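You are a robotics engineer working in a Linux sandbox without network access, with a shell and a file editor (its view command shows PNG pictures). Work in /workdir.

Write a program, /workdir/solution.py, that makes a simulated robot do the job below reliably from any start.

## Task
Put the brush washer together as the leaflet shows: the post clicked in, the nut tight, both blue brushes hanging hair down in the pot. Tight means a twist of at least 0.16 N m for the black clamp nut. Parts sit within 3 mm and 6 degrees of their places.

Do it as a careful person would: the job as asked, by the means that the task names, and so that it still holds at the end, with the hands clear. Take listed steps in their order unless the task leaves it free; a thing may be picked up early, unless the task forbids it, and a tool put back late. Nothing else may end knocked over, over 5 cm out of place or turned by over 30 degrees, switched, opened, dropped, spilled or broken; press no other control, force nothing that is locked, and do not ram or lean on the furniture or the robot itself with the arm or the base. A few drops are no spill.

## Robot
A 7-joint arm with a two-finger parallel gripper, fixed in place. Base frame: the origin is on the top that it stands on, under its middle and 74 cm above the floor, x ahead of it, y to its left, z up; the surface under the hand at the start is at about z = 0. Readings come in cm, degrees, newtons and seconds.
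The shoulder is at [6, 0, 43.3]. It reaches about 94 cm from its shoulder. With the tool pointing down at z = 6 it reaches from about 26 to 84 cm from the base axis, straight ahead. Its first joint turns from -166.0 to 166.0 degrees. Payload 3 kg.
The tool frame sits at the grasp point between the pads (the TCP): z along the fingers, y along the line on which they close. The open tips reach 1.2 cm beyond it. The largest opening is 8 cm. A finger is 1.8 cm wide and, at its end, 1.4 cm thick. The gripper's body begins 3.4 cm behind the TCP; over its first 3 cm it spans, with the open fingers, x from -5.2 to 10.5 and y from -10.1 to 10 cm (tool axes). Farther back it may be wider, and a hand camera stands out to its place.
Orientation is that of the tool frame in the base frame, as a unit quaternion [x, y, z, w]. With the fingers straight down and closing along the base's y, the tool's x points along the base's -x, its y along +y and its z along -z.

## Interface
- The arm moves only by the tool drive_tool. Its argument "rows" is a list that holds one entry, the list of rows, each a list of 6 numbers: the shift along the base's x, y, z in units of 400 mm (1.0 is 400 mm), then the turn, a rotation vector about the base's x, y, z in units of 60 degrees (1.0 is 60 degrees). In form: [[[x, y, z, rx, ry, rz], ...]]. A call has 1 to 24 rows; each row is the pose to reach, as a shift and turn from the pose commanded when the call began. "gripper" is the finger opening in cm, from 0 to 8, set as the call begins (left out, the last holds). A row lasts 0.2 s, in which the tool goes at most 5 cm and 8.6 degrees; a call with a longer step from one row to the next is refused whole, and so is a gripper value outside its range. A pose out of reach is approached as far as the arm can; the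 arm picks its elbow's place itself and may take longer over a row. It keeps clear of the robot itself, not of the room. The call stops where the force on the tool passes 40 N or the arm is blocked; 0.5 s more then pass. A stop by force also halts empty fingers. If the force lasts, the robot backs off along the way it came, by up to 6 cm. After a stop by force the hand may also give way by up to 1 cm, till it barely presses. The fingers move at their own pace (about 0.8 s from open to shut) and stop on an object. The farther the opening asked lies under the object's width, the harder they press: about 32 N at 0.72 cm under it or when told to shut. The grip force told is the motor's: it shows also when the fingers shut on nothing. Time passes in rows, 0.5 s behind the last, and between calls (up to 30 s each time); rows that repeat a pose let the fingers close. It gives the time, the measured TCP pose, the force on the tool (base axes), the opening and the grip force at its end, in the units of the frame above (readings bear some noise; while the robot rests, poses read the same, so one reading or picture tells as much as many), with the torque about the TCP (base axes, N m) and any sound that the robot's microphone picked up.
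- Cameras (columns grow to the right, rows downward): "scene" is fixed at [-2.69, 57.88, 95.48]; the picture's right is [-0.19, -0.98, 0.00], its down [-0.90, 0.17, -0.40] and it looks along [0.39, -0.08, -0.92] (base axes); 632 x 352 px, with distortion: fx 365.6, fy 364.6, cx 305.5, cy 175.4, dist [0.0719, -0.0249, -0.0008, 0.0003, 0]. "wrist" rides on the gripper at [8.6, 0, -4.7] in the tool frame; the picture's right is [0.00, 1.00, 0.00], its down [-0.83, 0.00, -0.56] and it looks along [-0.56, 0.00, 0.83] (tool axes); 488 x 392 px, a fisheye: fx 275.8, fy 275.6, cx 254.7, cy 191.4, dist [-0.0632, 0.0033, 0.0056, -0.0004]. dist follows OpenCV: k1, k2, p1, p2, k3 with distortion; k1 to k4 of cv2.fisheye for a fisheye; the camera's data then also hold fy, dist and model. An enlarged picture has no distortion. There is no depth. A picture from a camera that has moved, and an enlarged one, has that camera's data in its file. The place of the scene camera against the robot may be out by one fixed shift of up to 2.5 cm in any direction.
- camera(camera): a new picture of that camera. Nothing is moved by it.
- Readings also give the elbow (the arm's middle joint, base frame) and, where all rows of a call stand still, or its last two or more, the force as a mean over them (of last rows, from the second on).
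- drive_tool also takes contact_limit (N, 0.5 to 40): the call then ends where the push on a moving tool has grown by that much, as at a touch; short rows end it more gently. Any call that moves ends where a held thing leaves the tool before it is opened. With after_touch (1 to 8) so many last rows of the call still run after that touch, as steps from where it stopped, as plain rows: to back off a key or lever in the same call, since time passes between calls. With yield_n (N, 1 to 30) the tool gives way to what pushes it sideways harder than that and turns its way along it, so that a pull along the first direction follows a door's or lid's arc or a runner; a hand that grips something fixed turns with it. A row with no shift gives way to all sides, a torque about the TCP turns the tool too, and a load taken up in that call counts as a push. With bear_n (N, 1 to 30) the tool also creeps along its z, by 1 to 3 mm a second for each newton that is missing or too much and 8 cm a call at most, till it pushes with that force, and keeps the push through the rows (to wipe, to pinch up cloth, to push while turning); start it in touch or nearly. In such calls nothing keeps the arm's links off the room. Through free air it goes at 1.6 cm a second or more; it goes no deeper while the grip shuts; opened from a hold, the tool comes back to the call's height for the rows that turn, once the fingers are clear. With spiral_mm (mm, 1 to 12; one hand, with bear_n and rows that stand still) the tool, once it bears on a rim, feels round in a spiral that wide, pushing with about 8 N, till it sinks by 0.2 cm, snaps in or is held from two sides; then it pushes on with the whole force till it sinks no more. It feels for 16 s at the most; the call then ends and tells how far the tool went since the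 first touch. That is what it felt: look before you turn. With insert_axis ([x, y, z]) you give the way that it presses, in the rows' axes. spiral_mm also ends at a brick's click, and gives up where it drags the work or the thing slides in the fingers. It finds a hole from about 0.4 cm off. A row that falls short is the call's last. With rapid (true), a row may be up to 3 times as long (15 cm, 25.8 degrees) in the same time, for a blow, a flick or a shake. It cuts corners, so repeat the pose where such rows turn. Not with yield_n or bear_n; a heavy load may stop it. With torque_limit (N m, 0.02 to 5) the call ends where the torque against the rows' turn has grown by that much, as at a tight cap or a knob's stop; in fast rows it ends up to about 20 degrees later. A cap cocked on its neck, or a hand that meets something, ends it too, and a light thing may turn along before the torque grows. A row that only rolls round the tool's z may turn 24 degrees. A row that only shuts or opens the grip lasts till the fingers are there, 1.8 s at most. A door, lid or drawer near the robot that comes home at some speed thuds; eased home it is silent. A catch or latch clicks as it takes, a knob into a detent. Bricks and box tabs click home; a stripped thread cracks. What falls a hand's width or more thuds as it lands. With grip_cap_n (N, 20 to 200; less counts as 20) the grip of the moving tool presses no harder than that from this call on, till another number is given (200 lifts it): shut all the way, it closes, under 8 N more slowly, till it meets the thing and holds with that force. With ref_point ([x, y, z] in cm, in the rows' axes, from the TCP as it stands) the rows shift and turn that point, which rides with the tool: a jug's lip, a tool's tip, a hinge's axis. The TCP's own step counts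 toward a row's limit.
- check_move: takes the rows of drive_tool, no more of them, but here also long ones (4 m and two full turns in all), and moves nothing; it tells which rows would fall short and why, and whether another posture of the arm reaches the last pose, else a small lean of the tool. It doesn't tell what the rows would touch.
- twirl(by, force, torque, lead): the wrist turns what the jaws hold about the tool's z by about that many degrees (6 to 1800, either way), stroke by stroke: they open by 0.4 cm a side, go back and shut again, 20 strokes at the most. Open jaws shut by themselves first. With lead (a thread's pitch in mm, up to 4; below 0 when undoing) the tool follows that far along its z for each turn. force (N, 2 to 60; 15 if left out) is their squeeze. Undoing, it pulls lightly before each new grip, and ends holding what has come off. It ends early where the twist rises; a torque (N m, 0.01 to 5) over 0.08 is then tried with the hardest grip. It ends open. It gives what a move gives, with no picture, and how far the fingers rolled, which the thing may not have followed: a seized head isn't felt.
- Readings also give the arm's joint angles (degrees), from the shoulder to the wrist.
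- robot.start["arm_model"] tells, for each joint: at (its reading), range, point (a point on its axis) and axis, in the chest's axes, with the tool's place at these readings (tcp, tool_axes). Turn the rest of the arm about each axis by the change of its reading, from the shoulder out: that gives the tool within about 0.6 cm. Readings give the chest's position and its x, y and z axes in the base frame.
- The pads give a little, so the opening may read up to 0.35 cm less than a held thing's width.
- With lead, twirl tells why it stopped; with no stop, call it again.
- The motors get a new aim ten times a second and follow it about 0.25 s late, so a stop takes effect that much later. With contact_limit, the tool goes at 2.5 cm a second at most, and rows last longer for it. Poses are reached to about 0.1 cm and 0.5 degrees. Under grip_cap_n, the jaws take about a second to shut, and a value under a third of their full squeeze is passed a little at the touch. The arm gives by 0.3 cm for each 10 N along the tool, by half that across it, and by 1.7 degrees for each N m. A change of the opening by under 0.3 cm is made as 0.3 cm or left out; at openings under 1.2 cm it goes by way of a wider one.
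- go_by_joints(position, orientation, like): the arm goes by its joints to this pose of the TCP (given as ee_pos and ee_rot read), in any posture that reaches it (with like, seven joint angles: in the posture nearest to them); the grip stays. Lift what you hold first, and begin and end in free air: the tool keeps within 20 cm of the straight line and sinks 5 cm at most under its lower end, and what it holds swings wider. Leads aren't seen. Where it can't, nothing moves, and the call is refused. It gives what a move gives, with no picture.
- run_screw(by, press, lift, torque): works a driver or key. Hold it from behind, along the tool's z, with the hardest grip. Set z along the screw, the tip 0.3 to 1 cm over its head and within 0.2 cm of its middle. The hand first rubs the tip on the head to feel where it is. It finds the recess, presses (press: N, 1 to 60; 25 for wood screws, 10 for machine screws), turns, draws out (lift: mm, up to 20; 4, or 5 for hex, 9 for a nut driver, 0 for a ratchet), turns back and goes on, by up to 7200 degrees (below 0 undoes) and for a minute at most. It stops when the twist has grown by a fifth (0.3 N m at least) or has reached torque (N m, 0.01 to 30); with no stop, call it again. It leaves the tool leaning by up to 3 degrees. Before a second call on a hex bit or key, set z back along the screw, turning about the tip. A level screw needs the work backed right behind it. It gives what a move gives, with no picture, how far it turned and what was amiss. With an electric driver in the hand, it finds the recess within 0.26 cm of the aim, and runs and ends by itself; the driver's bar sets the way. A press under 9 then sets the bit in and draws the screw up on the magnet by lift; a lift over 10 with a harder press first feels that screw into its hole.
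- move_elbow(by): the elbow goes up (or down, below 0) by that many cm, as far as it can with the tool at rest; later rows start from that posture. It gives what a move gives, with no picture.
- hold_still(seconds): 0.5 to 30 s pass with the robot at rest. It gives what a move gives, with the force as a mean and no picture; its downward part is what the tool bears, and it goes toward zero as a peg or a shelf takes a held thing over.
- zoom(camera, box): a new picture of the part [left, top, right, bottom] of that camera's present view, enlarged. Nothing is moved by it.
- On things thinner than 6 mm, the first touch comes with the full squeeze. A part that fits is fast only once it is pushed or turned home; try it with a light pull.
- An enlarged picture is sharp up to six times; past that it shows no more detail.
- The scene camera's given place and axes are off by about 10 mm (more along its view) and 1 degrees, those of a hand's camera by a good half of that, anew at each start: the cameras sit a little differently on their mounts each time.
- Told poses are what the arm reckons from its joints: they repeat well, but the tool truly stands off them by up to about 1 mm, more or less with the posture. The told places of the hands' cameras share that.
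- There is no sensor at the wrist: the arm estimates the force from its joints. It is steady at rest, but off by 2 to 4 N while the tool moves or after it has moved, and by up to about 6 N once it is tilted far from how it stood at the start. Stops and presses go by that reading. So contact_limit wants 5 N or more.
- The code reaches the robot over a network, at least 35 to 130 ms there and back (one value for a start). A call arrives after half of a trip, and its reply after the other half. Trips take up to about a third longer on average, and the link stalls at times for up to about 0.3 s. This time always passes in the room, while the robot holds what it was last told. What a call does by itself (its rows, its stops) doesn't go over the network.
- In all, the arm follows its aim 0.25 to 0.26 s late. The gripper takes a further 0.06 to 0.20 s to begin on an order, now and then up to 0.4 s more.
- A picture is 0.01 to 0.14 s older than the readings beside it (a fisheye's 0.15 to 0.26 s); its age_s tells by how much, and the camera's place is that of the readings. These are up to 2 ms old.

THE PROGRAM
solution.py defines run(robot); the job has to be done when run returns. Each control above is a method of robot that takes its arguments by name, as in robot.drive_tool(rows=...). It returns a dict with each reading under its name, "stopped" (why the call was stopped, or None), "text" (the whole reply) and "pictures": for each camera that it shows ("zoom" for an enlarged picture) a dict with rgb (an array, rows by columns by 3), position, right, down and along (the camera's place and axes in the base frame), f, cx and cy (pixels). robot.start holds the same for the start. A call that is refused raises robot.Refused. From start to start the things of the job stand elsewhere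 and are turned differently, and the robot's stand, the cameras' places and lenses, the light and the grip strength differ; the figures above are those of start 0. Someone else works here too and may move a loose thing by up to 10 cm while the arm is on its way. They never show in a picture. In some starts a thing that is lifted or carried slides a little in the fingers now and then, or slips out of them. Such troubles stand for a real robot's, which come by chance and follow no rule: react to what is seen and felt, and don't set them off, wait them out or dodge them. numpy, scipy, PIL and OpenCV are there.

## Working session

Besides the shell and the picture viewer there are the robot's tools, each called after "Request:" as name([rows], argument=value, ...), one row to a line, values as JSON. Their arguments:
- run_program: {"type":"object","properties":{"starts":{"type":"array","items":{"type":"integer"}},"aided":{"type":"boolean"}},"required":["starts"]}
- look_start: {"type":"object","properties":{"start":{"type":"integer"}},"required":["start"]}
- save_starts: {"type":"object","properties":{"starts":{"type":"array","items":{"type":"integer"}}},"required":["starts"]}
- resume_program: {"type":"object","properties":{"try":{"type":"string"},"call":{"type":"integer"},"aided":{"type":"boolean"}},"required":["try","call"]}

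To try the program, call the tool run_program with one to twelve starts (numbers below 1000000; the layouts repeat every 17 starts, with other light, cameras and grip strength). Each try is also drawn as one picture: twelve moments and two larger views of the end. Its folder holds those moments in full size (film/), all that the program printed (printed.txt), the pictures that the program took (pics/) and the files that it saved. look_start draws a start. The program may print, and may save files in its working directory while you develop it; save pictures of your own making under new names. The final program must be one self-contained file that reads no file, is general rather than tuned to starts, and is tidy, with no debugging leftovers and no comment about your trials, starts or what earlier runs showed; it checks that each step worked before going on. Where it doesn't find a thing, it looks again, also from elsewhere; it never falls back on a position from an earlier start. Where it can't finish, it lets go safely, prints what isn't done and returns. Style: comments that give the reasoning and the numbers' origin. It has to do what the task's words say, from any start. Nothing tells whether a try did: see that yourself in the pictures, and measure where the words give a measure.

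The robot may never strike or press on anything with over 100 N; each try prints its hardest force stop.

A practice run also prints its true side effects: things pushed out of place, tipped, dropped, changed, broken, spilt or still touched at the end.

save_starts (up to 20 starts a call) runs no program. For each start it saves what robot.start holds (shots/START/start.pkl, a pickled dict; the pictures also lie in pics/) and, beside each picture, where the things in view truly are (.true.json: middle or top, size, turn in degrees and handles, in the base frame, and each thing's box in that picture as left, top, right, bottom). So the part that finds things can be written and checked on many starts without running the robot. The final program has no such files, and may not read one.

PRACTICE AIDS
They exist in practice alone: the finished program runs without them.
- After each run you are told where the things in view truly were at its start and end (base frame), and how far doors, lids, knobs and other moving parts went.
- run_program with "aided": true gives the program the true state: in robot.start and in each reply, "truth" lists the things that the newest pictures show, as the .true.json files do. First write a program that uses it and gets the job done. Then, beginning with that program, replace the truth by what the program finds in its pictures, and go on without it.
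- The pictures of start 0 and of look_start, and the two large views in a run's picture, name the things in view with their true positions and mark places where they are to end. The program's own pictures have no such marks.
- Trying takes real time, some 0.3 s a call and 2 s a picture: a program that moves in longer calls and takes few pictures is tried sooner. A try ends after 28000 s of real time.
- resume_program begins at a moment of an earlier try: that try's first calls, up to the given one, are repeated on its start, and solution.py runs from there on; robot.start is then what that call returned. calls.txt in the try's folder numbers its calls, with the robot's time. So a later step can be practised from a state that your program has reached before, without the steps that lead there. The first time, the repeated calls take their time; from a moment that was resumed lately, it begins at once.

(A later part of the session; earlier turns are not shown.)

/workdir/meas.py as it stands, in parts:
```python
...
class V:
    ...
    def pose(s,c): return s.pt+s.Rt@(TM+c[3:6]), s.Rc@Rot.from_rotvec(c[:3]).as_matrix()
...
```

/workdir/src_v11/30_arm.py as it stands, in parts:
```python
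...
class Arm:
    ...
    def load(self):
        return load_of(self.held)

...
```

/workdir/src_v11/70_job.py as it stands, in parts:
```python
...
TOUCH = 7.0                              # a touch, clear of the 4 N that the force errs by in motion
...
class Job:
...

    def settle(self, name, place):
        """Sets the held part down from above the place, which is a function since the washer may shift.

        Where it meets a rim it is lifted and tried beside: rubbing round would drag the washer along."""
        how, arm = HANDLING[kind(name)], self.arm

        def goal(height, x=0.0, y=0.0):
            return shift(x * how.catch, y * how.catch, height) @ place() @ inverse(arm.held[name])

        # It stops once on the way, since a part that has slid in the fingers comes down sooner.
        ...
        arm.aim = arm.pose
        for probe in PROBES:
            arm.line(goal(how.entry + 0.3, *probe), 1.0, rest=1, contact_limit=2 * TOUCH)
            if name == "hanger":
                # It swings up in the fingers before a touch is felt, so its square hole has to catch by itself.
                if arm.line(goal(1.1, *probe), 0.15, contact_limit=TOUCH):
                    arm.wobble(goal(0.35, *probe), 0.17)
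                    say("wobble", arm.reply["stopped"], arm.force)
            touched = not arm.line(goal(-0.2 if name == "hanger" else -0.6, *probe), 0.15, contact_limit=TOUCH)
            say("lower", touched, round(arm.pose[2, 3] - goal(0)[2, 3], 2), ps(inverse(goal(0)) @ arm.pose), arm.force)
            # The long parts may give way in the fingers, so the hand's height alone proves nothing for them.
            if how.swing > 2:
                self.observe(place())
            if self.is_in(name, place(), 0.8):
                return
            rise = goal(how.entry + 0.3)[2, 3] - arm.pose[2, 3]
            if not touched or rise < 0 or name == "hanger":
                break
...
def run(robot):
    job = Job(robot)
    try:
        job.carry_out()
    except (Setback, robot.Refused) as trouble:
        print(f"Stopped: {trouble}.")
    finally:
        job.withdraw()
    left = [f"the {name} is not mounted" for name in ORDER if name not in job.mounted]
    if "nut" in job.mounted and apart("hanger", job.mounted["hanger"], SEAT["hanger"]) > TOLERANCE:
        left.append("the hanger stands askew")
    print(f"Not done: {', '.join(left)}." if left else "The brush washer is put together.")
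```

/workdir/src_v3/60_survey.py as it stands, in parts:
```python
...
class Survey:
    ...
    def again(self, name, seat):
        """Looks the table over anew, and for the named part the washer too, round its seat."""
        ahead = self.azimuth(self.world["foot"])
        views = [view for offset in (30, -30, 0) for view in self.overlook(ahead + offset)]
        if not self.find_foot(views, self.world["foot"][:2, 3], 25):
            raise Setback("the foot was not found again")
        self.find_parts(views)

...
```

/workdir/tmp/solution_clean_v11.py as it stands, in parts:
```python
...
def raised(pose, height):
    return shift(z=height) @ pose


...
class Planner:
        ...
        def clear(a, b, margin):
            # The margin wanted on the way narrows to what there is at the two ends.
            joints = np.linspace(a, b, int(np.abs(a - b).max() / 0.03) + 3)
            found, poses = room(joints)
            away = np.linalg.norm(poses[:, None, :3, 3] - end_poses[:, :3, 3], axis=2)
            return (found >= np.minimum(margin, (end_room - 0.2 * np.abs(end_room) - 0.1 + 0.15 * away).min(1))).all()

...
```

View /workdir/runs/057_start706/film.png

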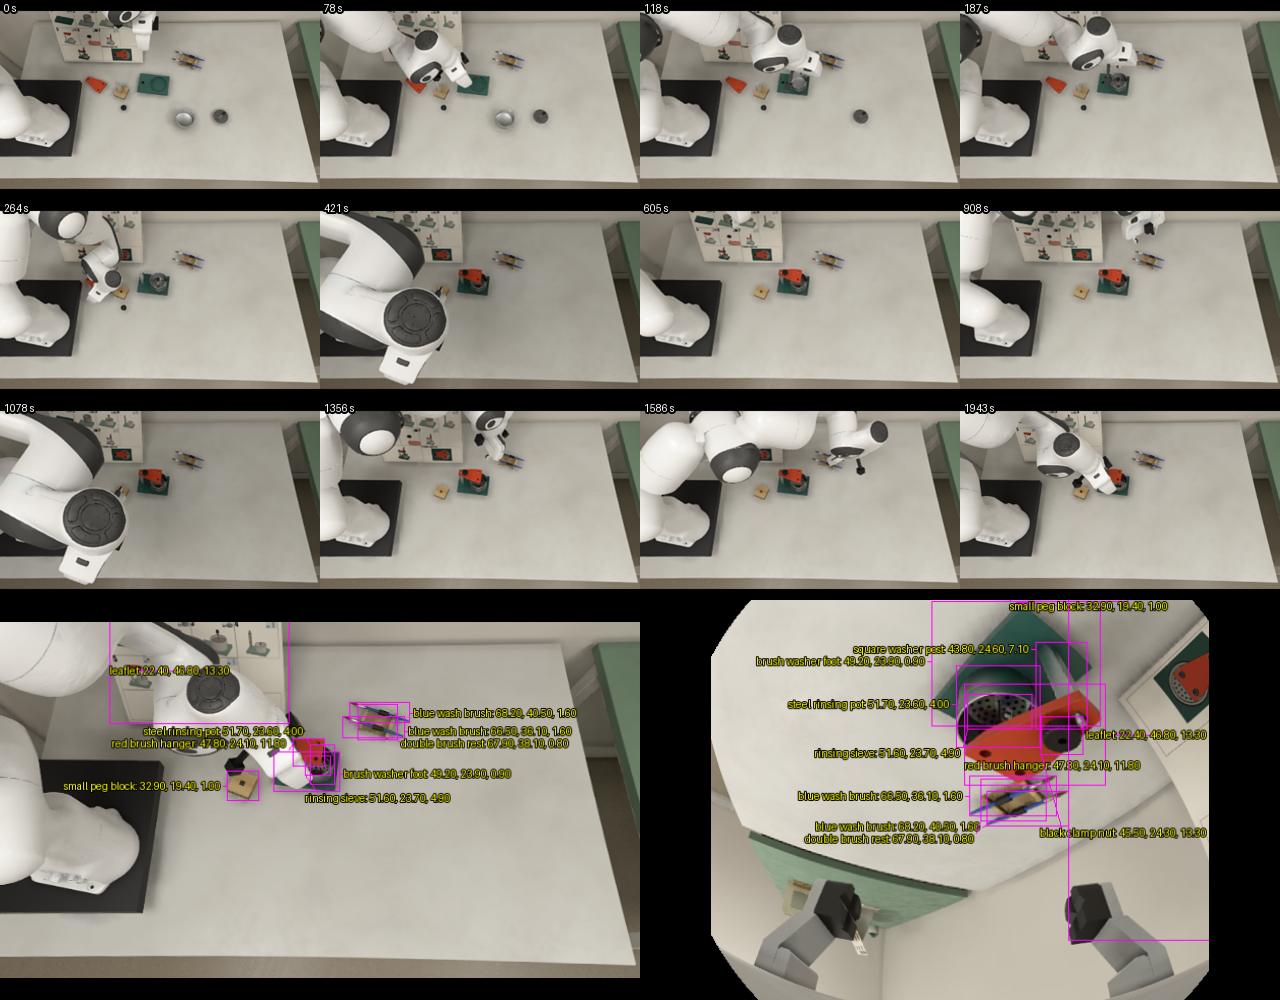

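```bash
cd /workdir; P=runs/057_start706/pics; python mont.py tmp/m706.png 4 0.75 $P/288_zoom.png $P/293_zoom.png $P/297_zoom.png $P/303_zoom.png $P/304_zoom.png $P/308_zoom.png $P/309_zoom.png $P/307_wrist.png; cat > solution.py <<'E'
def show(o):
    print({k:v for k,v in o.items() if k in ('clock','ee_pos','ee_rot','wrist_force','moment','width','stopped','heard','fingers rolled')})
    print([(x['name'],x['centre'],x['tilt']) for x in o['truth'] if x['name'].split()[-1] in ('nut','post','hanger')])
def run(robot):
    show(robot.start)
    for i in range(5): show(robot.twirl(by=170, force=15, torque=.3, lead=1))
E
cat > tmp/nutz.py <<'E'
import pickle,glob,numpy as np
for d in sorted(glob.glob('/workdir/runs/0[2-4]*')):
    try: L=pickle.load(open(d+'/log.pkl','rb'))['log']
    except Exception: continue
    S=[e[1] for e in L if e[0]=='say']
    for i,s in enumerate(S):
        if s.startswith('miss nut') and float(s.split()[2])<1 and i and S[i-1].startswith('lower'):
            print(s.split()[2],s.split()[3],S[i+1].split()[0],S[i+1].split()[1] if S[i+1].startswith('twirl') else '', end=' | ')
E
python tmp/nutz.py; sed -n '/def lying_about/,$p' src/60_survey.py
```

```text
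0.05 0.75 twirl 1110.0 | 0.09 0.78 twirl 1200.0 | 0.02 0.76 twirl 1210.0 | 0.06 0.7 twirl 1120.0 | 0.07 0.72 twirl 1000.0 | 0.13 0.76 twirl 1190.0 | 0.08 0.76 twirl 1150.0 | 0.02 0.66 twirl 1060.0 | 0.07 0.72 twirl 960.0 | 0.01 0.75 twirl 1210.0 | 0.09 1.11 hold  | 0.21 1.18 hold  | 0.23 1.14 hold  | 0.23 1.18 hold  | 0.15 1.19 hold  | 0.15 1.09 hold  | 0.03 0.72 twirl 1190.0 | 0.03 0.73 twirl 1070.0 | 0.05 1.21 hold  | 0.15 0.76 twirl 1050.0 | 0.02 0.68 twirl 1060.0 | 0.02 0.77 twirl 1010.0 | 0.03 0.78 twirl 960.0 | 0.05 0.77 twirl 1180.0 | 0.07 0.69 twirl 1190.0 | 0.03 0.7 twirl 1080.0 | 0.04 0.7 twirl 1190.0 | 0.06 0.77 twirl 1120.0 | 0.04 0.72 twirl 960.0 | 0.03 1.07 hold  | 0.19 1.2 hold  | 0.12 1.16 hold  | 0.14 1.19 hold  | 0.08 1.09 hold  | 0.09 1.12 hold  | 0.12 1.13 hold  | 0.25 1.17 hold  | 0.24 1.18 hold  | 0.24 1.17 hold  | 0.31 1.15 hold  | 0.28 1.16 hold  | 0.24 1.18 hold  | 0.34 1.16 hold  | 0.33 1.17 hold  | 0.34 1.18 hold  | 0.35 1.15 hold  | 0.4 1.15 hold  | 0.38 1.18 hold  | 0.06 0.71 twirl 960.0 | 0.03 0.75 twirl 1070.0 | 0.15 0.19 plan  | 0.05 0.18 plan  | 0.06 0.18 setback  | 0.09 0.18 plan  | 0.12 0.21 plan  | 0.08 0.18 setback  | 0.05 0.13 plan  | 0.06 0.16 plan  | 0.06 0.16 setback  | 0.04 0.25 plan  | 0.09 0.14 plan  | 0.1 0.09 setback  | 0.06 0.22 plan  | 0.07 0.17 plan  | 0.08 0.11 setback  | 0.1 0.2 plan  | 0.06 0.17 plan  | 0.07 0.17 setback  | 0.04 0.18 plan  | 0.01 0.18 plan  | 0.06 0.13 setback  | 0.11 0.23 plan  | 0.07 0.17 plan  | 0.08 0.17 setback  | 0.04 0.21 plan  | 0.08 0.15 plan  | 0.05 0.18 setback  | 0.1 -0.02 twirl 1190.0 | 0.09 -0.25 twirl 1021.0 | 0.0 0.74 twirl 1160.0 | 0.06 0.22 plan  | 0.03 0.14 plan  | 0.09 0.17 setback  | 0.03 0.22 plan  | 0.03 0.16 plan  | 0.05 0.18 setback  | 0.02 0.21 plan  | 0.11 0.2 plan  | 0.02 0.13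 setback  | 0.06 0.17 plan  | 0.01 0.19 plan  | 0.1 0.17 setback  | 0.05 0.25 plan  | 0.08 0.15 plan  | 0.08 0.14 setback  | 0.09 0.22 plan  | 0.09 0.17 plan  | 0.03 0.17 setback  | 0.03 0.23 plan  | 0.07 0.2 plan  | 0.04 0.14 setback  | 0.04 0.24 plan  | 0.04 -0.67 setback  | 0.04 0.98 hold  | 0.15 0.97 hold  | 0.14 0.96 hold  | 0.21 0.94 hold  | 0.17 1.12 hold  | 0.13 0.77 twirl 0.0 | 0.04 0.26 plan  | 0.05 0.08 plan  | 0.11 0.65 twirl 1200.0 | 0.05 0.33 plan  | 0.05 -0.67 setback  | 0.08 0.11 foot  | 0.07 0.22 plan  | 0.03 0.0 plan  | 0.02 1.02 hold  | 0.16 0.92 hold  | 0.19 0.91 twirl 0.0 | 0.03 0.8 twirl 970.0 | 0.04 0.78 twirl 1080.0 | 0.03 0.4 plan  | 0.1 0.11 plan  | 0.03 1.16 hold  | 0.13 1.18 hold  | 0.22 1.19 hold  | 0.2 1.2 hold  | 0.21 0.73 twirl 0.0 | 0.05 0.73 twirl 1190.0 | 0.03 0.44 plan  | 0.03 0.14 plan  | 0.09 0.25 plan  | 0.14 -0.17 plan  | 0.07 0.76 twirl 950.0 | 0.08 0.68 twirl 980.0 | 0.03 0.75 twirl 960.0 | 0.12 0.77 twirl 1190.0 | 0.05 0.73 twirl 1210.0 | 0.1 1.13 hold  | 0.21 0.7 twirl 1190.0 | 0.07 1.12 hold  | 0.18 1.14 hold  | 0.05 1.09 hold  | 0.08 1.1 hold  | 0.13 0.7 twirl 1070.0 | 0.08 0.77 twirl 1000.0 | 0.01 0.74 twirl 1190.0 | 0.09 0.81 twirl 1150.0 | 0.05 0.76 twirl 1060.0 | 0.05 0.78 twirl 960.0 | 0.03 0.72 twirl 1050.0 | 0.07 0.99 hold  | 0.13 1.06 hold  | 0.14 1.03 hold  | 0.19 1.05 hold  | 0.19 1.06 hold  | 0.14 1.06 hold  | 0.23 1.04 hold  | 0.29 1.05 hold  | 0.3 1.05 hold  | 0.29 1.04 hold  | 0.28 1.01 hold  | 0.26 1.04 hold  | 0.25 1.05 hold  | 0.36 1.05 hold  | 0.32 1.03 hold  | 0.36 1.05 hold  | 0.35 1.06 hold  | 0.31 1.03 hold  | 0.29 1.01 hold  | 0.03 0.56 twirl 1050.0 | 0.08 0.58 twirl 1210.0 | 0.06 0.67 twirl 1040.0 | 0.08 0.79 twirl 970.0 | 0.07 0.84 twirl 1150.0 | 0.03 1.14 hold  | 0.08 0.75 twirl 1050.0 | 0.03 0.73 twirl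 980.0 | 0.09 1.09 hold  | 0.15 0.66 twirl 1120.0 | 0.05 0.83 twirl 1150.0 | 0.03 0.76 twirl 1050.0 | 0.03 1.14 hold  | 0.19 0.82 twirl 1120.0 | 0.05 0.95 hold  | 0.22 1.05 hold  | 0.15 0.94 hold  | 0.22 1.02 hold  | 0.24 1.01 hold  | 0.21 0.99 hold  | 0.14 0.58 twirl 1210.0 | 0.06 0.75 twirl 1000.0 | 0.11 1.21 hold  | 0.22 0.77 twirl 1120.0 | 0.09 0.96 hold  | 0.15 0.98 hold  | 0.2 0.97 hold  | 0.13 0.96 hold  | 0.11 0.96 hold  | 0.1 0.92 twirl 1210.0 | 0.03 0.6 twirl 1120.0 | 0.08 0.74 twirl 1000.0 | 0.08 1.26 hold  | 0.16 1.26 hold  | 0.12 1.23 hold  | 0.12 1.25 hold  | 0.17 1.26 hold  | 0.19 1.23 hold  | 0.15 0.79 twirl 1150.0 | 0.09 0.56 twirl 1210.0 | 0.04 0.74 twirl 1000.0 | 0.06 0.84 twirl 1150.0 | 0.02 0.77 twirl 1190.0 | 0.04 0.75 twirl 1110.0 | 0.03 0.73 twirl 1190.0 | 0.04 0.75 twirl 1050.0 | 0.05 1.07 hold  | 0.15 1.14 hold  | 0.21 1.14 hold  | 0.18 1.13 hold  | 0.14 1.14 hold  | 0.12 1.07 hold  | 0.18 1.13 hold  | 0.33 1.15 hold  | 0.27 1.15 hold  | 0.3 1.12 hold  | 0.28 1.14 hold  | 0.25 1.12 hold  | 0.27 1.12 hold  | 0.32 1.12 hold  | 0.3 1.14 hold  | 0.34 1.13 hold  | 0.36 1.13 hold  | 0.39 1.12 hold  | 0.32 1.13 hold  | 0.03 0.67 twirl 1170.0 | 0.03 0.74 twirl 960.0 | 0.05 0.77 twirl 1190.0 | 0.11 0.88 twirl 1150.0 |     def lying_about(self, name, views, *areas):
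        """The part's likeliest poses, lying any way on a thing, or on the table within the areas (middle, reach)."""
        world = self.world
        levels = [(Scene(views, world.but(name), self.at_first), 0.0, areas)]
        for support in world.but(name).keys() & SUPPORTS:
            height = carry(world[support], bodies(support)[0].top * UP)[2] - world.table
            levels.append((Scene(views, world.but(name, "foot", support), self.at_first), height,
                           [(world[support][:2, 3], 10)]))
        found = [scene.search({name: ITSELF}, raised(resting, height), world, *area)
                 for scene, height, areas in levels for area in areas for resting in rests(name)]
        return [pose for pose, score in sorted(found, key=lambda each: -each[1]) if score > 0.05]

    def which_way_up(self, views, nut):
        """A fallen nut's head fits nearly as well the wrong way up, but the nut then floats or sinks in."""
        def measured(pose):
            pose, share = measure(views, {"nut": ITSELF}, pose, LEVEL, self.world.but("nut"))
            # It measures up to 0.2 above what it truly lies on.
            above = self.world.distance(load_of({"nut": pose})[:, :3], ("nut", "pot", "sieve")).min()
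            return pose, share - 0.5 * max(-above, 0, above - 0.2)

        return likeliest(measured(nut @ way) for way in (ITSELF, shift(z=NUT_BOSS + NUT_TOP) @ turn(y=180)))

    def examine(self, name, guess, again=True):
        """Measures a part from all round the place where it is thought to be; gives the share of it that shows."""
        world, parts = self.world, {name: ITSELF}
        world[name], before = guess, world["foot"]
        views = self.walk_round(name)
        if not views:
            return 0.0
        if self.on_washer(guess) and self.track(views, name):
            guess = world["foot"] @ inverse(before) @ guess
        others = world.but(name)

        def measured(pose, spread, rivals=()):
            found = measure(views, parts, pose, spread, others, rivals=rivals)
            return self.which_way_up(views, found[0]) if name == "nut" and pose[2, 3] < POST_SHOULDER else found

        level_rivals = np.r_[nudges(x=(-0.4, 0, 0.4), y=(-0.4, 0, 0.4)), nudges(about_z=(-4, -2, 2, 4))]
        best = likelier(measured(guess, LEVEL, level_rivals), measured(guess, ASKEW, nudges(z=(0.35, 0.7))))
        say("try", name, round(best[1], 2), ps(inverse(guess) @ best[0]))
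        if best[1] < LIKELY:
            for pose in [guess] + self.lying_about(name, views, (guess[:2, 3], 10))[:3]:
                leaning = Scene(views, world.but(name, *SUPPORTS)).tumble(parts, pose)
                best = likelier(best, likelier(measured(pose, LEVEL), measured(leaning, ASKEW)))
                say("try", name, round(best[1], 2), ps(inverse(guess) @ best[0]))
        if name == "post" and tilt(best[0]) > 45:
            # Lying, it fits nearly as well end for end, or slid along itself.
            ends = ITSELF, shift(z=POST_SHOULDER) @ turn(y=180)
            best = likeliest(measured(best[0] @ end @ shift(z=slide), LEVEL)
                             for end in ends for slide in np.arange(-6, 6.1, 0.5))
        say("examine", name, round(best[1], 2), ps(inverse(guess) @ best[0]))
        world[name] = best[0]
        # What was only glimpsed at the side of the pictures is walked round in its turn.
        if again and best[1] > DOUBTFUL and apart(name, best[0], guess) > 5:
            return self.examine(name, best[0], again=False)
        return best[1]

    def locate(self, name, last, seat):
        """Looks the table over anew, and then closely at each place where the part may have ended up."""
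        world = self.world
        near_seat, known = self.on_washer(last), world.get(name)
        # Each time from slightly other sides, since the fingers hide a piece of each picture.
        aside = self.arm.planner.random.uniform(-12, 12)
        views = self.overlook(self.azimuth(last) + aside, 10, -10)
        views += self.overlook(self.azimuth(world["foot"]) + aside, 30, 0, -30)
        if not views or not self.track(views):
            raise Setback("the washer was not found again")
        laid_out = self.find_parts(views).get(name)
        fallen = self.lying_about(name, views, (last[:2, 3], 25), (world["foot"][:2, 3], 60))
        guesses = [world["foot"] @ seat if near_seat else None, known, world.get(name), *fallen, laid_out]
        guesses = [guess for guess in guesses if guess is not None]
        best = None, (LIKELY + DOUBTFUL) / 2
        for i, guess in enumerate(guesses):
            if best[1] < LIKELY and all(apart(name, guess, earlier) > 3 for earlier in guesses[:i]):
                share = self.examine(name, guess)
                best = likeliest([best, (world[name], share)])
        world.pop(name, None)
        if best[0] is None:
            raise Setback(f"the {name} was not found")
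        world[name] = best[0]
```

View /workdir/tmp/m706.png

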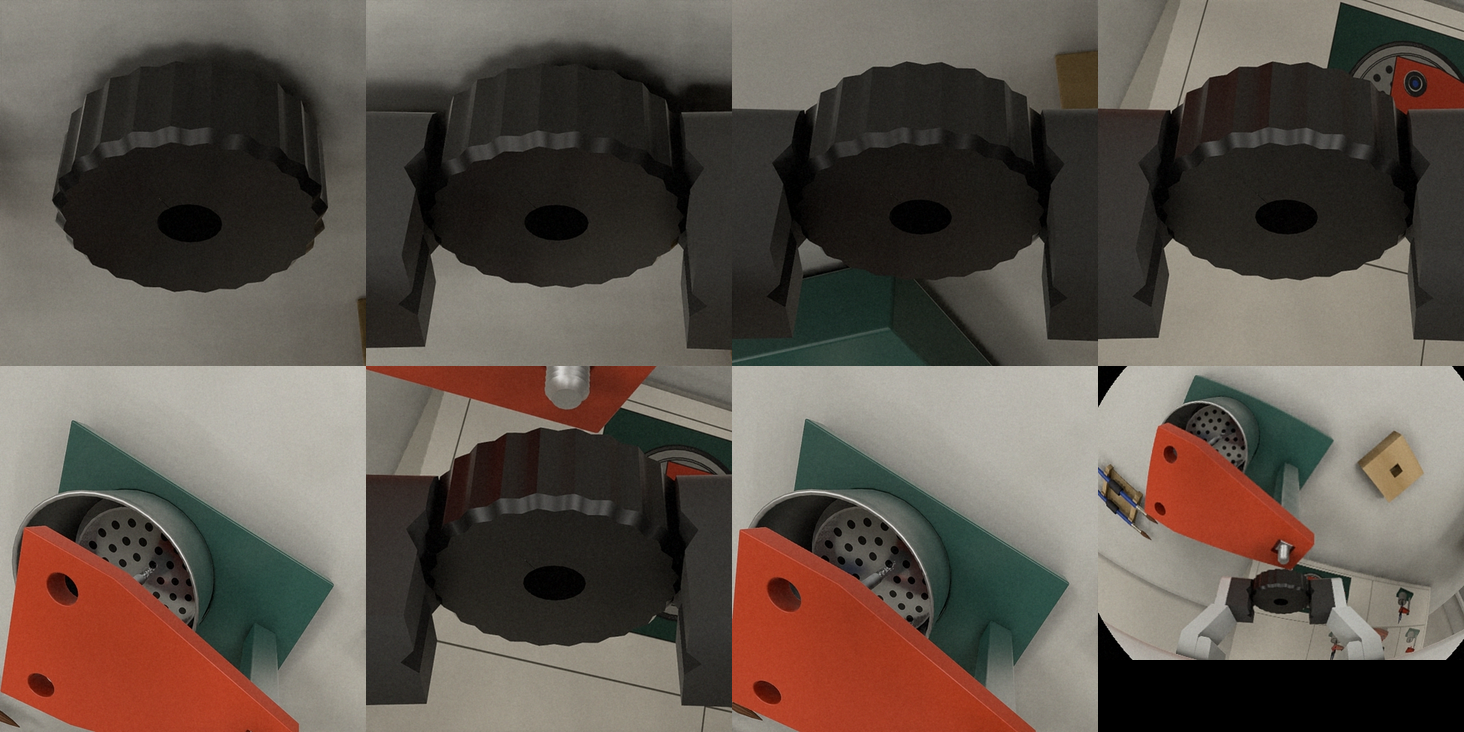

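Request:
resume_program(try="runs/057_start706", call=279, aided=true)

```text
start 706: the program ran to its end; ended at 381 s after 5 calls; force stops 0; side effects: none; picture: runs/058_start706/film.png
truly, at the start (base frame, cm): brush washer foot middle [49.2, 23.9, 0.9], turned -7.0 degrees; steel rinsing pot middle [64.1, 4.7, 3.0], turned -165.0 degrees; rinsing sieve middle [81.9, 7.0, 3.5], turned -5.0 degrees; red brush hanger middle [18.8, 24.4, 0.5], turned -32.0 degrees; blue wash brush middle [66.5, 36.1, 1.6], turned 69.0 degrees; blue wash brush middle [68.2, 40.5, 1.6], turned 69.0 degrees; square washer post middle [32.9, 19.4, 7.3], turned -21.0 degrees; black clamp nut middle [34.5, 11.1, 0.7], turned -174.0 degrees; small peg block middle [32.9, 19.4, 1.0], turned -21.0 degrees; leaflet middle [22.4, 46.8, 13.3], turned -1.0 degrees; double brush rest middle [67.9, 38.1, 0.8], turned -21.0 degrees
truly, at the end (base frame, cm): brush washer foot middle [49.2, 23.9, 0.9], turned -7.0 degrees; steel rinsing pot middle [51.8, 23.6, 4.0], turned -142.0 degrees; rinsing sieve middle [51.6, 23.7, 4.9], turned 19.0 degrees; red brush hanger middle [47.8, 24.1, 11.9], turned -6.0 degrees; blue wash brush middle [66.5, 36.1, 1.6], turned 69.0 degrees; blue wash brush middle [68.2, 40.5, 1.6], turned 69.0 degrees; square washer post middle [43.8, 24.6, 7.1], turned -7.0 degrees; black clamp nut middle [45.3, 23.2, 13.3], turned -13.0 degrees; small peg block middle [32.9, 19.4, 1.0], turned -21.0 degrees; leaflet middle [22.4, 46.8, 13.3], turned -1.0 degrees; double brush rest middle [67.9, 38.1, 0.8], turned -21.0 degrees
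{'stopped': "stopped in row 6: the force on the tool changed by as much as was asked; the commanded pose now lies on the row's line, as far along as the tool got", 'clock': 346.9, 'ee_pos': [43.77, 24.64, 15.06], 'ee_rot': [0.835, -0.55, -0.002, 0.001], 'wrist_force': [-2.6, -1.5, -1.4], 'moment': [-0.14, -0.02, -0.17], 'width': 2.64}
[('red brush hanger', [47.8, 24.1, 12.0], 6), ('square washer post', [43.8, 24.6, 7.1], 0), ('black clamp nut', [43.8, 24.6, 14.1], 0)]
{'stopped': None, 'clock': 355.0, 'ee_pos': [43.97, 24.3, 15.45], 'ee_rot': [0.476, 0.879, 0.0, 0.0], 'wrist_force': [-0.7, 1.4, -0.4], 'moment': [-0.15, -0.33, -0.03], 'width': 4.16, 'fingers rolled': 170.0}
[('red brush hanger', [47.8, 24.1, 11.9], 7), ('square washer post', [43.8, 24.6, 7.1], 0), ('black clamp nut', [44.8, 23.8, 13.6], 26)]
{'stopped': 'the grip shut on nothing', 'clock': 374.6, 'ee_pos': [43.93, 24.01, 15.45], 'ee_rot': [-0.115, 0.993, 0.0, 0.001], 'wrist_force': [-0.2, 0.2, -0.2], 'moment': [0.06, -0.23, -0.28], 'width': 0.0, 'fingers rolled': 50.0}
[('red brush hanger', [47.8, 24.1, 11.9], 10), ('square washer post', [43.8, 24.6, 7.1], 0), ('black clamp nut', [45.3, 23.2, 13.3], 10)]
{'stopped': 'the jaws are shut, and hold nothing', 'clock': 376.6, 'ee_pos': [43.93, 24.01, 15.45], 'ee_rot': [-0.115, 0.993, 0.0, 0.001], 'wrist_force': [-0.4, 0.1, -0.2], 'moment': [0.06, -0.25, -0.27], 'width': 0.0, 'fingers rolled': 0.0}
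[('red brush hanger', [47.8, 24.1, 11.9], 10), ('square washer post', [43.8, 24.6, 7.1], 0), ('black clamp nut', [45.3, 23.2, 13.3], 10)]
{'stopped': 'the jaws are shut, and hold nothing', 'clock': 378.7, 'ee_pos': [43.93, 24.01, 15.45], 'ee_rot': [-0.115, 0.993, 0.0, 0.001], 'wrist_force': [-0.3, 0.1, -0.2], 'moment': [0.06, -0.24, -0.29], 'width': 0.0, 'fingers rolled': 0.0}
[('red brush hanger', [47.8, 24.1, 11.9], 10), ('square washer post', [43.8, 24.6, 7.1], 0), ('black clamp nut', [45.3, 23.2, 13.3], 10)]
{'stopped': 'the jaws are shut, and hold nothing', 'clock': 380.7, 'ee_pos': [43.93, 24.01, 15.45], 'ee_rot': [-0.115, 0.993, 0.0, 0.001], 'wrist_force': [-0.2, 0.1, -0.2], 'moment': [0.07, -0.23, -0.29], 'width': 0.0, 'fingers rolled': 0.0}
[('red brush hanger', [47.8, 24.1, 11.9], 10), ('square washer post', [43.8, 24.6, 7.1], 0), ('black clamp nut', [45.3, 23.2, 13.3], 10)]
```

```bash
cd /workdir; cp tmp/solution_clean_v11.py solution.py
```

```text
(no output)
```

```bash
cd /workdir; cat > tmp/show.py <<'E'
import numpy as np
def show(o,tag=''):
    print(tag,*[o.get(k) for k in ('clock','ee_pos','wrist_force','width','heard','fingers rolled')],(o['stopped'] or '')[:40],[(x['centre'],x['yaw'],x['tilt']) for x in o['truth'] if x['name'].split()[-1] in ('nut',)])
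E
cat tmp/show.py - > solution.py <<'E'
def run(robot):
    show(robot.start); print(robot.start["joints allow a turn about the tool's z of"], robot.start['joint angles'])
    for i in range(9): show(robot.drive_tool(rows=[[[0,0,0,0,0,-k/60] for k in (10,20)]]))
E
```

```text
(no output)
```

Request:
resume_program(try="runs/057_start706", call=279, aided=true)

```text
start 706: the program ran to its end; ended at 356 s after 9 calls; force stops 0; side effects: bw nut is still touched; picture: runs/059_start706/film.png
truly, at the start (base frame, cm): brush washer foot middle [49.2, 23.9, 0.9], turned -7.0 degrees; steel rinsing pot middle [64.1, 4.7, 3.0], turned -165.0 degrees; rinsing sieve middle [81.9, 7.0, 3.5], turned -5.0 degrees; red brush hanger middle [18.8, 24.4, 0.5], turned -32.0 degrees; blue wash brush middle [66.5, 36.1, 1.6], turned 69.0 degrees; blue wash brush middle [68.2, 40.5, 1.6], turned 69.0 degrees; square washer post middle [32.9, 19.4, 7.3], turned -21.0 degrees; black clamp nut middle [34.5, 11.1, 0.7], turned -174.0 degrees; small peg block middle [32.9, 19.4, 1.0], turned -21.0 degrees; leaflet middle [22.4, 46.8, 13.3], turned -1.0 degrees; double brush rest middle [67.9, 38.1, 0.8], turned -21.0 degrees
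truly, at the end (base frame, cm): brush washer foot middle [49.2, 23.9, 0.9], turned -7.0 degrees; steel rinsing pot middle [51.8, 23.6, 4.0], turned -142.0 degrees; rinsing sieve middle [51.6, 23.7, 4.9], turned 19.0 degrees; red brush hanger middle [47.8, 24.1, 12.0], turned -7.0 degrees; blue wash brush middle [66.5, 36.1, 1.6], turned 69.0 degrees; blue wash brush middle [68.2, 40.5, 1.6], turned 69.0 degrees; square washer post middle [43.8, 24.6, 7.1], turned -7.0 degrees; black clamp nut middle [43.8, 24.6, 14.4], turned 57.0 degrees; small peg block middle [32.9, 19.4, 1.0], turned -21.0 degrees; leaflet middle [22.4, 46.8, 13.3], turned -1.0 degrees; double brush rest middle [67.9, 38.1, 0.8], turned -21.0 degrees
 346.9 [43.77, 24.64, 15.06] [-2.6, -1.5, -1.4] 2.64 None None stopped in row 6: the force on the tool  [([43.8, 24.6, 14.1], -123.0, 0)]
[240.0, -170.0] [30.3, 18.9, 2.3, 145.4, -2.1, 15.9, -78.8]
 348.0 [43.79, 24.63, 15.38] [0.4, 0.3, -0.9] 2.64 None None  [([43.8, 24.6, 14.4], -143.0, 0)]
 348.9 [43.79, 24.65, 15.39] [0.1, 0.5, -0.4] 2.64 None None  [([43.8, 24.6, 14.4], -163.0, 0)]
 349.8 [43.81, 24.6, 15.39] [-0.8, -0.3, -0.8] 2.64 None None  [([43.8, 24.6, 14.4], 177.0, 0)]
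 350.8 [43.8, 24.62, 15.38] [-0.5, 0.0, 0.1] 2.64 None None  [([43.8, 24.6, 14.4], 157.0, 0)]
 351.7 [43.79, 24.58, 15.36] [-0.7, 0.0, -1.1] 2.64 None None  [([43.8, 24.6, 14.4], 137.0, 0)]
 352.7 [43.8, 24.62, 15.33] [-1.2, 0.5, 0.5] 2.64 None None  [([43.8, 24.6, 14.4], 117.0, 0)]
 353.6 [43.81, 24.64, 15.4] [-0.7, 0.7, 0.0] 2.64 None None  [([43.8, 24.6, 14.4], 97.0, 0)]
 354.5 [43.78, 24.66, 15.4] [0.1, 0.8, 0.5] 2.64 None None  [([43.8, 24.7, 14.4], 77.0, 0)]
 355.5 [43.81, 24.62, 15.39] [-0.2, 0.3, 0.1] 2.64 None None  [([43.8, 24.6, 14.4], 57.0, 0)]
```

```bash
cd /workdir; cat tmp/show.py - > solution.py <<'E'
def run(robot):
    show(robot.drive_tool(rows=[[[0,0,-.15/40,0,0,0]]*2]),'press')
    show(robot.drive_tool(rows=[[[0,0,-.05*k/12/40,0,0,-k*15/60] for k in range(1,13)]]),'roll')
    for i in range(2): show(robot.twirl(by=340, force=15, torque=.3, lead=1))
E
```

```text
(no output)
```

Request:
resume_program(try="runs/057_start706", call=279, aided=true)

```text
start 706: the program ran to its end; ended at 406 s after 4 calls; force stops 0; side effects: none; picture: runs/060_start706/film.png
truly, at the start (base frame, cm): brush washer foot middle [49.2, 23.9, 0.9], turned -7.0 degrees; steel rinsing pot middle [64.1, 4.7, 3.0], turned -165.0 degrees; rinsing sieve middle [81.9, 7.0, 3.5], turned -5.0 degrees; red brush hanger middle [18.8, 24.4, 0.5], turned -32.0 degrees; blue wash brush middle [66.5, 36.1, 1.6], turned 69.0 degrees; blue wash brush middle [68.2, 40.5, 1.6], turned 69.0 degrees; square washer post middle [32.9, 19.4, 7.3], turned -21.0 degrees; black clamp nut middle [34.5, 11.1, 0.7], turned -174.0 degrees; small peg block middle [32.9, 19.4, 1.0], turned -21.0 degrees; leaflet middle [22.4, 46.8, 13.3], turned -1.0 degrees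; double brush rest middle [67.9, 38.1, 0.8], turned -21.0 degrees
truly, at the end (base frame, cm): brush washer foot middle [49.2, 23.9, 0.9], turned -7.0 degrees; steel rinsing pot middle [51.8, 23.6, 4.0], turned -142.0 degrees; rinsing sieve middle [51.6, 23.7, 4.9], turned 19.0 degrees; red brush hanger middle [47.8, 24.1, 12.0], turned -7.0 degrees; blue wash brush middle [66.5, 36.1, 1.6], turned 69.0 degrees; blue wash brush middle [68.2, 40.5, 1.6], turned 69.0 degrees; square washer post middle [43.8, 24.6, 7.1], turned -7.0 degrees; black clamp nut middle [43.8, 24.6, 13.9], turned 91.0 degrees; small peg block middle [32.9, 19.4, 1.0], turned -21.0 degrees; leaflet middle [22.4, 46.8, 13.3], turned -1.0 degrees; double brush rest middle [67.9, 38.1, 0.8], turned -21.0 degrees
press 347.9 [43.79, 24.63, 15.25] [-1.3, -0.3, -1.5] 2.64 None None  [([43.8, 24.6, 14.3], -123.0, 0)]
roll 350.9 [43.78, 24.58, 15.2] [-0.8, -0.4, -0.5] 2.64 None None  [([43.8, 24.6, 14.2], 56.0, 0)]
 378.3 [43.78, 24.58, 15.01] [-0.3, 0.3, -0.6] 4.14 None 340.0  [([43.8, 24.6, 14.0], 74.0, 0)]
 406.4 [43.72, 24.61, 14.91] [-1.7, 0.0, -0.2] 4.12 None 340.0  [([43.8, 24.6, 13.9], 91.0, 0)]
```

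```bash
cd /workdir; cp tmp/solution_clean_v11.py solution.py; cat > tmp/tw0.py <<'E'
import pickle,glob
for d in sorted(glob.glob('/workdir/runs/0[2-4]*')):
    try: L=pickle.load(open(d+'/log.pkl','rb'))['log']
    except Exception: continue
    C=[e for e in L if e[0]=='call']
    for i,e in enumerate(C):
        if e[2]=='twirl':
            p=C[i-1][4]; o=e[4]
            print(d[-12:],p.get("joints allow a turn about the tool's z of"),p['joint angles'][6],p['wrist_force'][2],round(o['ee_pos'][2]-p['ee_pos'][2],2),o['fingers rolled'],(o['stopped'] or '')[:25]); break
E
python tmp/tw0.py | awk '{ $1=substr($1,1,3)substr($1,10); print }' | tail -70 | paste - -
```

```text
026203 [270.0, -140.0] -104.2 0.8 -0.25 1150.0	026204 [180.0, -220.0] -25.4 0.4 -0.32 1060.0
026205 [80.0, -310.0] 65.4 1.1 -0.21 960.0	026206 [350.0, -50.0] -182.1 0.8 -0.36 1210.0
026207 [310.0, -100.0] -148.7 0.3 -0.33 1190.0	027208 [190.0, -80.0] -163.9 0.1 -0.35 1070.0
027209 [170.0, -240.0] -12.0 0.9 -0.45 1050.0	027210 [180.0, -230.0] -26.9 0.2 -0.42 1060.0
027211 [130.0, -250.0] 12.0 1.1 -0.33 1010.0	027212 [80.0, -320.0] 76.3 1.1 -0.23 960.0
027213 [300.0, -110.0] -139.3 0.5 -0.35 1180.0	027214 [310.0, -100.0] -152.3 0.7 -0.25 1190.0
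027215 [200.0, -220.0] -35.8 0.5 -0.41 1080.0	027216 [310.0, -100.0] -146.6 2.3 -0.48 1190.0
027217 [240.0, -90.0] -163.3 0.2 -0.24 1120.0	027222 [80.0, -320.0] 65.6 0.2 -0.16 960.0
028300 [80.0, -340.0] 78.4 1.5 -0.28 960.0	028301 [190.0, -220.0] -49.0 -1.4 -0.45 1070.0
028304 [310.0, -110.0] -150.6 0.0 0.34 1190.0	028305 [320.0, -90.0] -174.1 0.2 0.48 1021.0
028306 [270.0, -100.0] -150.6 -0.3 -0.28 1160.0	030300 [230.0, -190.0] -84.0 -0.5 0.0 0.0 the jaws are shut, and ho
030303 [330.0, 0.0] -208.7 -2.2 -0.35 1200.0	030304 [260.0, -160.0] -105.1 -0.4 -0.01 0.0 the jaws are shut, and ho
030305 [90.0, -320.0] 72.2 0.9 -0.3 970.0	030307 [200.0, -190.0] -51.0 0.7 -0.33 1080.0
031300 [220.0, -190.0] -63.9 -2.0 -0.22 0.0 the jaws are shut, and ho	031304 [310.0, -110.0] -147.4 1.0 -0.33 1190.0
031310 [70.0, -320.0] 68.0 2.0 -0.3 950.0	032500 [100.0, -280.0] 39.2 0.6 -0.39 980.0
032501 [80.0, -320.0] 76.2 -1.6 -0.17 960.0	032503 [310.0, -100.0] -153.8 2.3 -0.41 1190.0
032504 [350.0, -70.0] -172.0 -1.6 -0.37 1210.0	032505 [310.0, -100.0] -146.2 0.5 -0.55 1190.0
032506 [190.0, -210.0] -41.4 -0.8 -0.41 1070.0	032507 [120.0, -290.0] 41.7 0.5 -0.4 1000.0
032508 [310.0, -110.0] -146.6 1.3 0.04 1190.0	032509 [270.0, -140.0] -105.0 0.2 -0.35 1150.0
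032510 [180.0, -220.0] -25.8 -0.3 -0.32 1060.0	032511 [80.0, -310.0] 65.6 1.1 -0.13 960.0
034600 [170.0, -240.0] -12.0 0.1 -0.28 1050.0	044600 [170.0, -240.0] -12.5 1.9 -0.27 1050.0
044606 [350.0, -70.0] -171.8 1.4 -0.34 1210.0	044608 [160.0, -240.0] -12.9 1.9 -0.28 1040.0
044609 [90.0, -320.0] 72.8 3.4 -0.25 970.0	044611 [270.0, -140.0] -104.3 -0.4 -0.2 1150.0
045600 [170.0, -240.0] -11.6 2.5 -0.32 1050.0	045602 [100.0, -280.0] 38.3 1.0 -0.24 980.0
045604 [240.0, -170.0] -78.0 0.9 -0.4 1120.0	045611 [270.0, -140.0] -104.2 -0.3 -0.22 1150.0
046600 [170.0, -240.0] -12.1 0.5 -0.3 1050.0	046604 [240.0, -170.0] -78.8 -0.2 -0.22 1120.0
046606 [350.0, -70.0] -171.3 -0.2 -0.4 1210.0	046609 [120.0, -290.0] 41.6 2.5 -0.34 1000.0
047604 [240.0, -180.0] -76.6 -0.2 -0.23 1120.0	047606 [350.0, -70.0] -170.5 -1.0 -0.28 1210.0
047608 [240.0, -90.0] -163.3 3.2 -0.29 1120.0	047609 [120.0, -290.0] 41.8 2.6 -0.35 1000.0
047611 [270.0, -140.0] -103.9 0.5 -0.24 1150.0	048606 [350.0, -70.0] -171.6 -0.3 -0.29 1210.0
048609 [120.0, -290.0] 41.7 0.3 -0.32 1000.0	048611 [270.0, -140.0] -104.4 0.7 -0.23 1150.0
049505 [310.0, -100.0] -146.7 0.6 -0.37 1190.0	049506 [230.0, -90.0] -165.2 0.6 -0.34 1110.0
049508 [310.0, -110.0] -147.2 1.0 -0.03 1190.0	049600 [170.0, -240.0] -11.8 -0.2 -0.34 1050.0
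049602 [290.0, -90.0] -137.2 1.5 -0.3 1170.0	049603 [80.0, -320.0] 76.1 0.1 -0.23 960.0
049605 [310.0, -100.0] -152.9 2.3 -0.41 1190.0	049611 [270.0, -140.0] -103.7 -0.5 -0.16 1150.0
```

```bash
cd /workdir; cat > tmp/rise.py <<'E'
import pickle,glob,numpy as np,collections
R=collections.defaultdict(list)
for d in sorted(glob.glob('/workdir/runs/0[2-4]*')):
    try: P=pickle.load(open(d+'/log.pkl','rb'))
    except Exception: continue
    L=P['log']; T=dict(P['truth']); cur=''; last=None
    for i,e in enumerate(L):
        if e[0]=='call': last=e
        if e[0]=='say' and e[1].startswith('=='): cur=e[1].split()[1]
        if e[0]=='say' and e[1].startswith('lower'):
            nx=[x for x in L[i:i+30] if x[0]=='call' and 'ee_pos' in x[4]][:4]
            if not nx: continue
            n=next((x for x in nx if x[2]=='drive_tool'),nx[0]); dz=float(e[1].split()[2])
            if n[2]=='drive_tool' and 'gripper' not in n[3]: continue
            if n[2]=='twirl': continue
            r=n[4]['ee_pos'][2]-last[4]['ee_pos'][2]; R[cur].append(r)
            if cur=='brush' and dz<1 and (dz>.2 or r>.08):
                t=[x['centre'][2] for x in T.get(last[1],[]) if x['name'].endswith('brush') and x['centre'][2]>9]
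                q=last[4]['ee_rot']
                print(d[-12:],'dz',dz,'rise',round(r,2),'hold',round(nx[0][4]['ee_pos'][2]-last[4]['ee_pos'][2],2),'F',last[4]['wrist_force'],'toolz',round(1-2*(q[0]**2+q[1]**2),2),'true',t,last[4]['stopped'][:18] if last[4]['stopped'] else None)
for k,v in R.items(): print(k,len(v),np.percentile(v,[0,5,50,90,95,98,100]).round(2))
E
python tmp/rise.py
```

```text
026_start202 dz 0.23 rise -0.01 hold -0.01 F [1.0, 0.1, 2.5] toolz -0.14 true [12.8, 12.8] stopped in row 12:
026_start203 dz 0.51 rise -0.03 hold -0.03 F [1.1, 1.7, -0.6] toolz -1.0 true [] stopped in row 10:
027_start210 dz 0.45 rise 0.01 hold 0.0 F [-0.5, 0.5, 1.5] toolz -0.97 true [] stopped in row 11:
027_start217 dz 0.35 rise -0.01 hold 0.0 F [-0.3, -2.1, 2.0] toolz -0.14 true [12.8, 12.8] stopped in row 12:
030_start305 dz 0.53 rise 0.01 hold 0.0 F [0.8, 0.3, 0.3] toolz -1.0 true [] stopped in row 10:
032_start505 dz 0.05 rise 0.08 hold 0.0 F [0.7, 0.5, 1.1] toolz -0.93 true [] stopped in row 15:
032_start509 dz 0.44 rise 0.0 hold 0.0 F [-1.9, 0.4, 0.7] toolz -1.0 true [] stopped in row 10:
044_start611 dz 0.49 rise 0.0 hold 0.0 F [-0.9, -0.7, 0.2] toolz -0.97 true [] stopped in row 10:
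045_start611 dz 0.55 rise 0.01 hold 0.0 F [-1.0, -1.2, -0.2] toolz -1.0 true [] stopped in row 10:
045_start611 dz 0.26 rise -0.01 hold 0.0 F [-1.2, 1.8, 5.7] toolz -0.27 true [12.8] stopped in row 12:
047_start608 dz 0.23 rise 0.0 hold 0.0 F [-0.7, -2.9, -0.4] toolz 0.0 true [12.8, 12.8] stopped in row 12:
047_start611 dz 0.49 rise 0.0 hold 0.0 F [-1.0, -2.5, 1.2] toolz -1.0 true [] stopped in row 10:
048_start611 dz 0.54 rise 0.0 hold 0.0 F [1.1, -0.3, 0.8] toolz -1.0 true [] stopped in row 11:
048_start611 dz 0.48 rise 0.0 hold 0.0 F [-1.3, -1.0, 2.6] toolz -0.97 true [] stopped in row 10:
049_start611 dz 0.52 rise 0.01 hold 0.01 F [-1.5, -0.3, -0.2] toolz -1.0 true [] stopped in row 10:
pot 112 [-0.05 -0.03 -0.01  0.01  0.01  0.03  0.03]
sieve 104 [-0.07 -0.02 -0.01  0.    0.01  0.02  0.02]
hanger 83 [-0.22 -0.18 -0.02 -0.01 -0.01 -0.01  0.  ]
nut 92 [-0.67 -0.52 -0.01  0.    0.01  0.02  0.05]
brush 153 [-0.03 -0.01 -0.01  0.01  0.01  0.02  0.08]
post 7 [-0.02 -0.02  0.    0.03  0.04  0.05  0.05]
```

```bash
cd /workdir; python - <<'E'
import re
p='src/70_job.py'; s=open(p).read()
old='''            touched = not arm.line(goal(-0.2 if name == "hanger" else -0.6, *probe), 0.15, contact_limit=TOUCH)
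'''
new='''            touched = self.touch_down(goal(-0.2 if name == "hanger" else -0.6, *probe))
'''
assert old in s; s=s.replace(old,new)
old='''    def settle(self, name, place):
'''
new='''    def touch_down(self, goal):
        """Lowers the hand towards the pose till the held part bears on something; False if it meets nothing."""
        arm = self.arm
        for _ in range(3):
            if arm.line(goal, 0.15, contact_limit=TOUCH):
                return False
            # The hand may have sunk past the pose that the robot holds after the stop, and the next
            # move would then draw the part up again.  A move that stands still brings that to light.
            lowest = arm.pose[2, 3]
            arm.line(arm.aim, rest=1)
            arm.aim = arm.pose
            if arm.pose[2, 3] < lowest + 0.1:
                break
        return True

    def settle(self, name, place):
'''
assert old in s; s=s.replace(old,new)
old='''        left.append("the hanger stands askew")
'''
new=old+'''    if "post" in job.mounted and "pop" in job.arm.heard.rpartition("snap")[2]:
        left.append("the post has come out of its catch")
'''
assert old in s; s=s.replace(old,new)
open(p,'w').write(s)
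import pickle,glob,collections
c=collections.Counter()
for d in sorted(glob.glob('/workdir/runs/04[4-9]*')+glob.glob('/workdir/runs/032*')):
    try: L=pickle.load(open(d+'/log.pkl','rb'))['log']
    except Exception: continue
    c[' '.join(e[4]['heard'] for e in L if e[0]=='call' and e[4].get('heard') and e[4]['heard']!='thud')]+=1
print(c)
E
cp -r src src_v12; sh mkfinal.sh; cp solution.py tmp/solution_clean_v12.py; diff tmp/solution_clean_v11.py solution.py
cat tmp/solution_clean_v12.py tmp/show.py - > solution.py <<'E'
def run(robot):
    job=Job(robot); arm=job.arm; goal=raised(arm.pose,-1.3); real=arm.line; first=[True]
    def line(*a,**k):
        if first: first.clear(); return False
        r=real(*a,**k); show(arm.reply); return r
    arm.line=line
    print(job.touch_down(goal))
    show(robot.twirl(by=520, force=15, torque=.3, lead=1))
E
```

```text
Counter({'snap': 38, '': 1, 'snap pop': 1, 'snap thud, thud, thud': 1, 'snap thud, thud, thud thud, thud, thud': 1})
1905 solution.py
1665a1666,1680
>     def touch_down(self, goal):
>         """Lowers the hand towards the pose till the held part bears on something; False if it meets nothing."""
>         arm = self.arm
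>         for _ in range(3):
>             if arm.line(goal, 0.15, contact_limit=TOUCH):
>                 return False
>             # The hand may have sunk past the pose that the robot holds after the stop, and the next
>             # move would then draw the part up again.  A move that stands still brings that to light.
>             lowest = arm.pose[2, 3]
>             arm.line(arm.aim, rest=1)
>             arm.aim = arm.pose
>             if arm.pose[2, 3] < lowest + 0.1:
>                 break
>         return True
> 
1686c1701
<             touched = not arm.line(goal(-0.2 if name == "hanger" else -0.6, *probe), 0.15, contact_limit=TOUCH)
---
>             touched = self.touch_down(goal(-0.2 if name == "hanger" else -0.6, *probe))
1887a1903,1904
>     if "post" in job.mounted and "pop" in job.arm.heard.rpartition("snap")[2]:
>         left.append("the post has come out of its catch")
```

Request:
resume_program(try="runs/057_start706", call=279, aided=true)

```text
start 706: the program crashed; ended at 347 s after 0 calls; force stops 0; side effects: bw nut is still touched; picture: runs/061_start706/film.png
truly, at the start (base frame, cm): brush washer foot middle [49.2, 23.9, 0.9], turned -7.0 degrees; steel rinsing pot middle [64.1, 4.7, 3.0], turned -165.0 degrees; rinsing sieve middle [81.9, 7.0, 3.5], turned -5.0 degrees; red brush hanger middle [18.8, 24.4, 0.5], turned -32.0 degrees; blue wash brush middle [66.5, 36.1, 1.6], turned 69.0 degrees; blue wash brush middle [68.2, 40.5, 1.6], turned 69.0 degrees; square washer post middle [32.9, 19.4, 7.3], turned -21.0 degrees; black clamp nut middle [34.5, 11.1, 0.7], turned -174.0 degrees; small peg block middle [32.9, 19.4, 1.0], turned -21.0 degrees; leaflet middle [22.4, 46.8, 13.3], turned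 -1.0 degrees; double brush rest middle [67.9, 38.1, 0.8], turned -21.0 degrees
truly, at the end (base frame, cm): brush washer foot middle [49.2, 23.9, 0.9], turned -7.0 degrees; steel rinsing pot middle [51.8, 23.6, 4.0], turned -142.0 degrees; rinsing sieve middle [51.6, 23.7, 4.9], turned 19.0 degrees; red brush hanger middle [47.8, 24.1, 12.0], turned -7.0 degrees; blue wash brush middle [66.5, 36.1, 1.6], turned 69.0 degrees; blue wash brush middle [68.2, 40.5, 1.6], turned 69.0 degrees; square washer post middle [43.8, 24.6, 7.1], turned -7.0 degrees; black clamp nut middle [43.8, 24.6, 14.1], turned -123.0 degrees; small peg block middle [32.9, 19.4, 1.0], turned -21.0 degrees; leaflet middle [22.4, 46.8, 13.3], turned -1.0 degrees; double brush rest middle [67.9, 38.1, 0.8], turned -21.0 degrees
Traceback (most recent call last):
  File "solution.py", line 1910, in run
    job=Job(robot); arm=job.arm; goal=raised(arm.pose,-1.3); real=arm.line; first=[True]
  File "solution.py", line 1410, in __init__
    self.eye = Eye(robot, self.arm)
               ~~~^^^^^^^^^^^^^^^^^
  File "solution.py", line 991, in __init__
    self.told = inverse(arm.pose) @ camera_pose(robot.start["pictures"]["wrist"])
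                                                ~~~~~~~~~~~~~~~~~~~~~~~^^^^^^^^^
KeyError: 'wrist'
```

```bash
cd /workdir; cp tmp/solution_clean_v12.py solution.py; md5sum solution.py
```

```text
03ebeeb740fccfc7eaf8f93b3011ae65  solution.py
```

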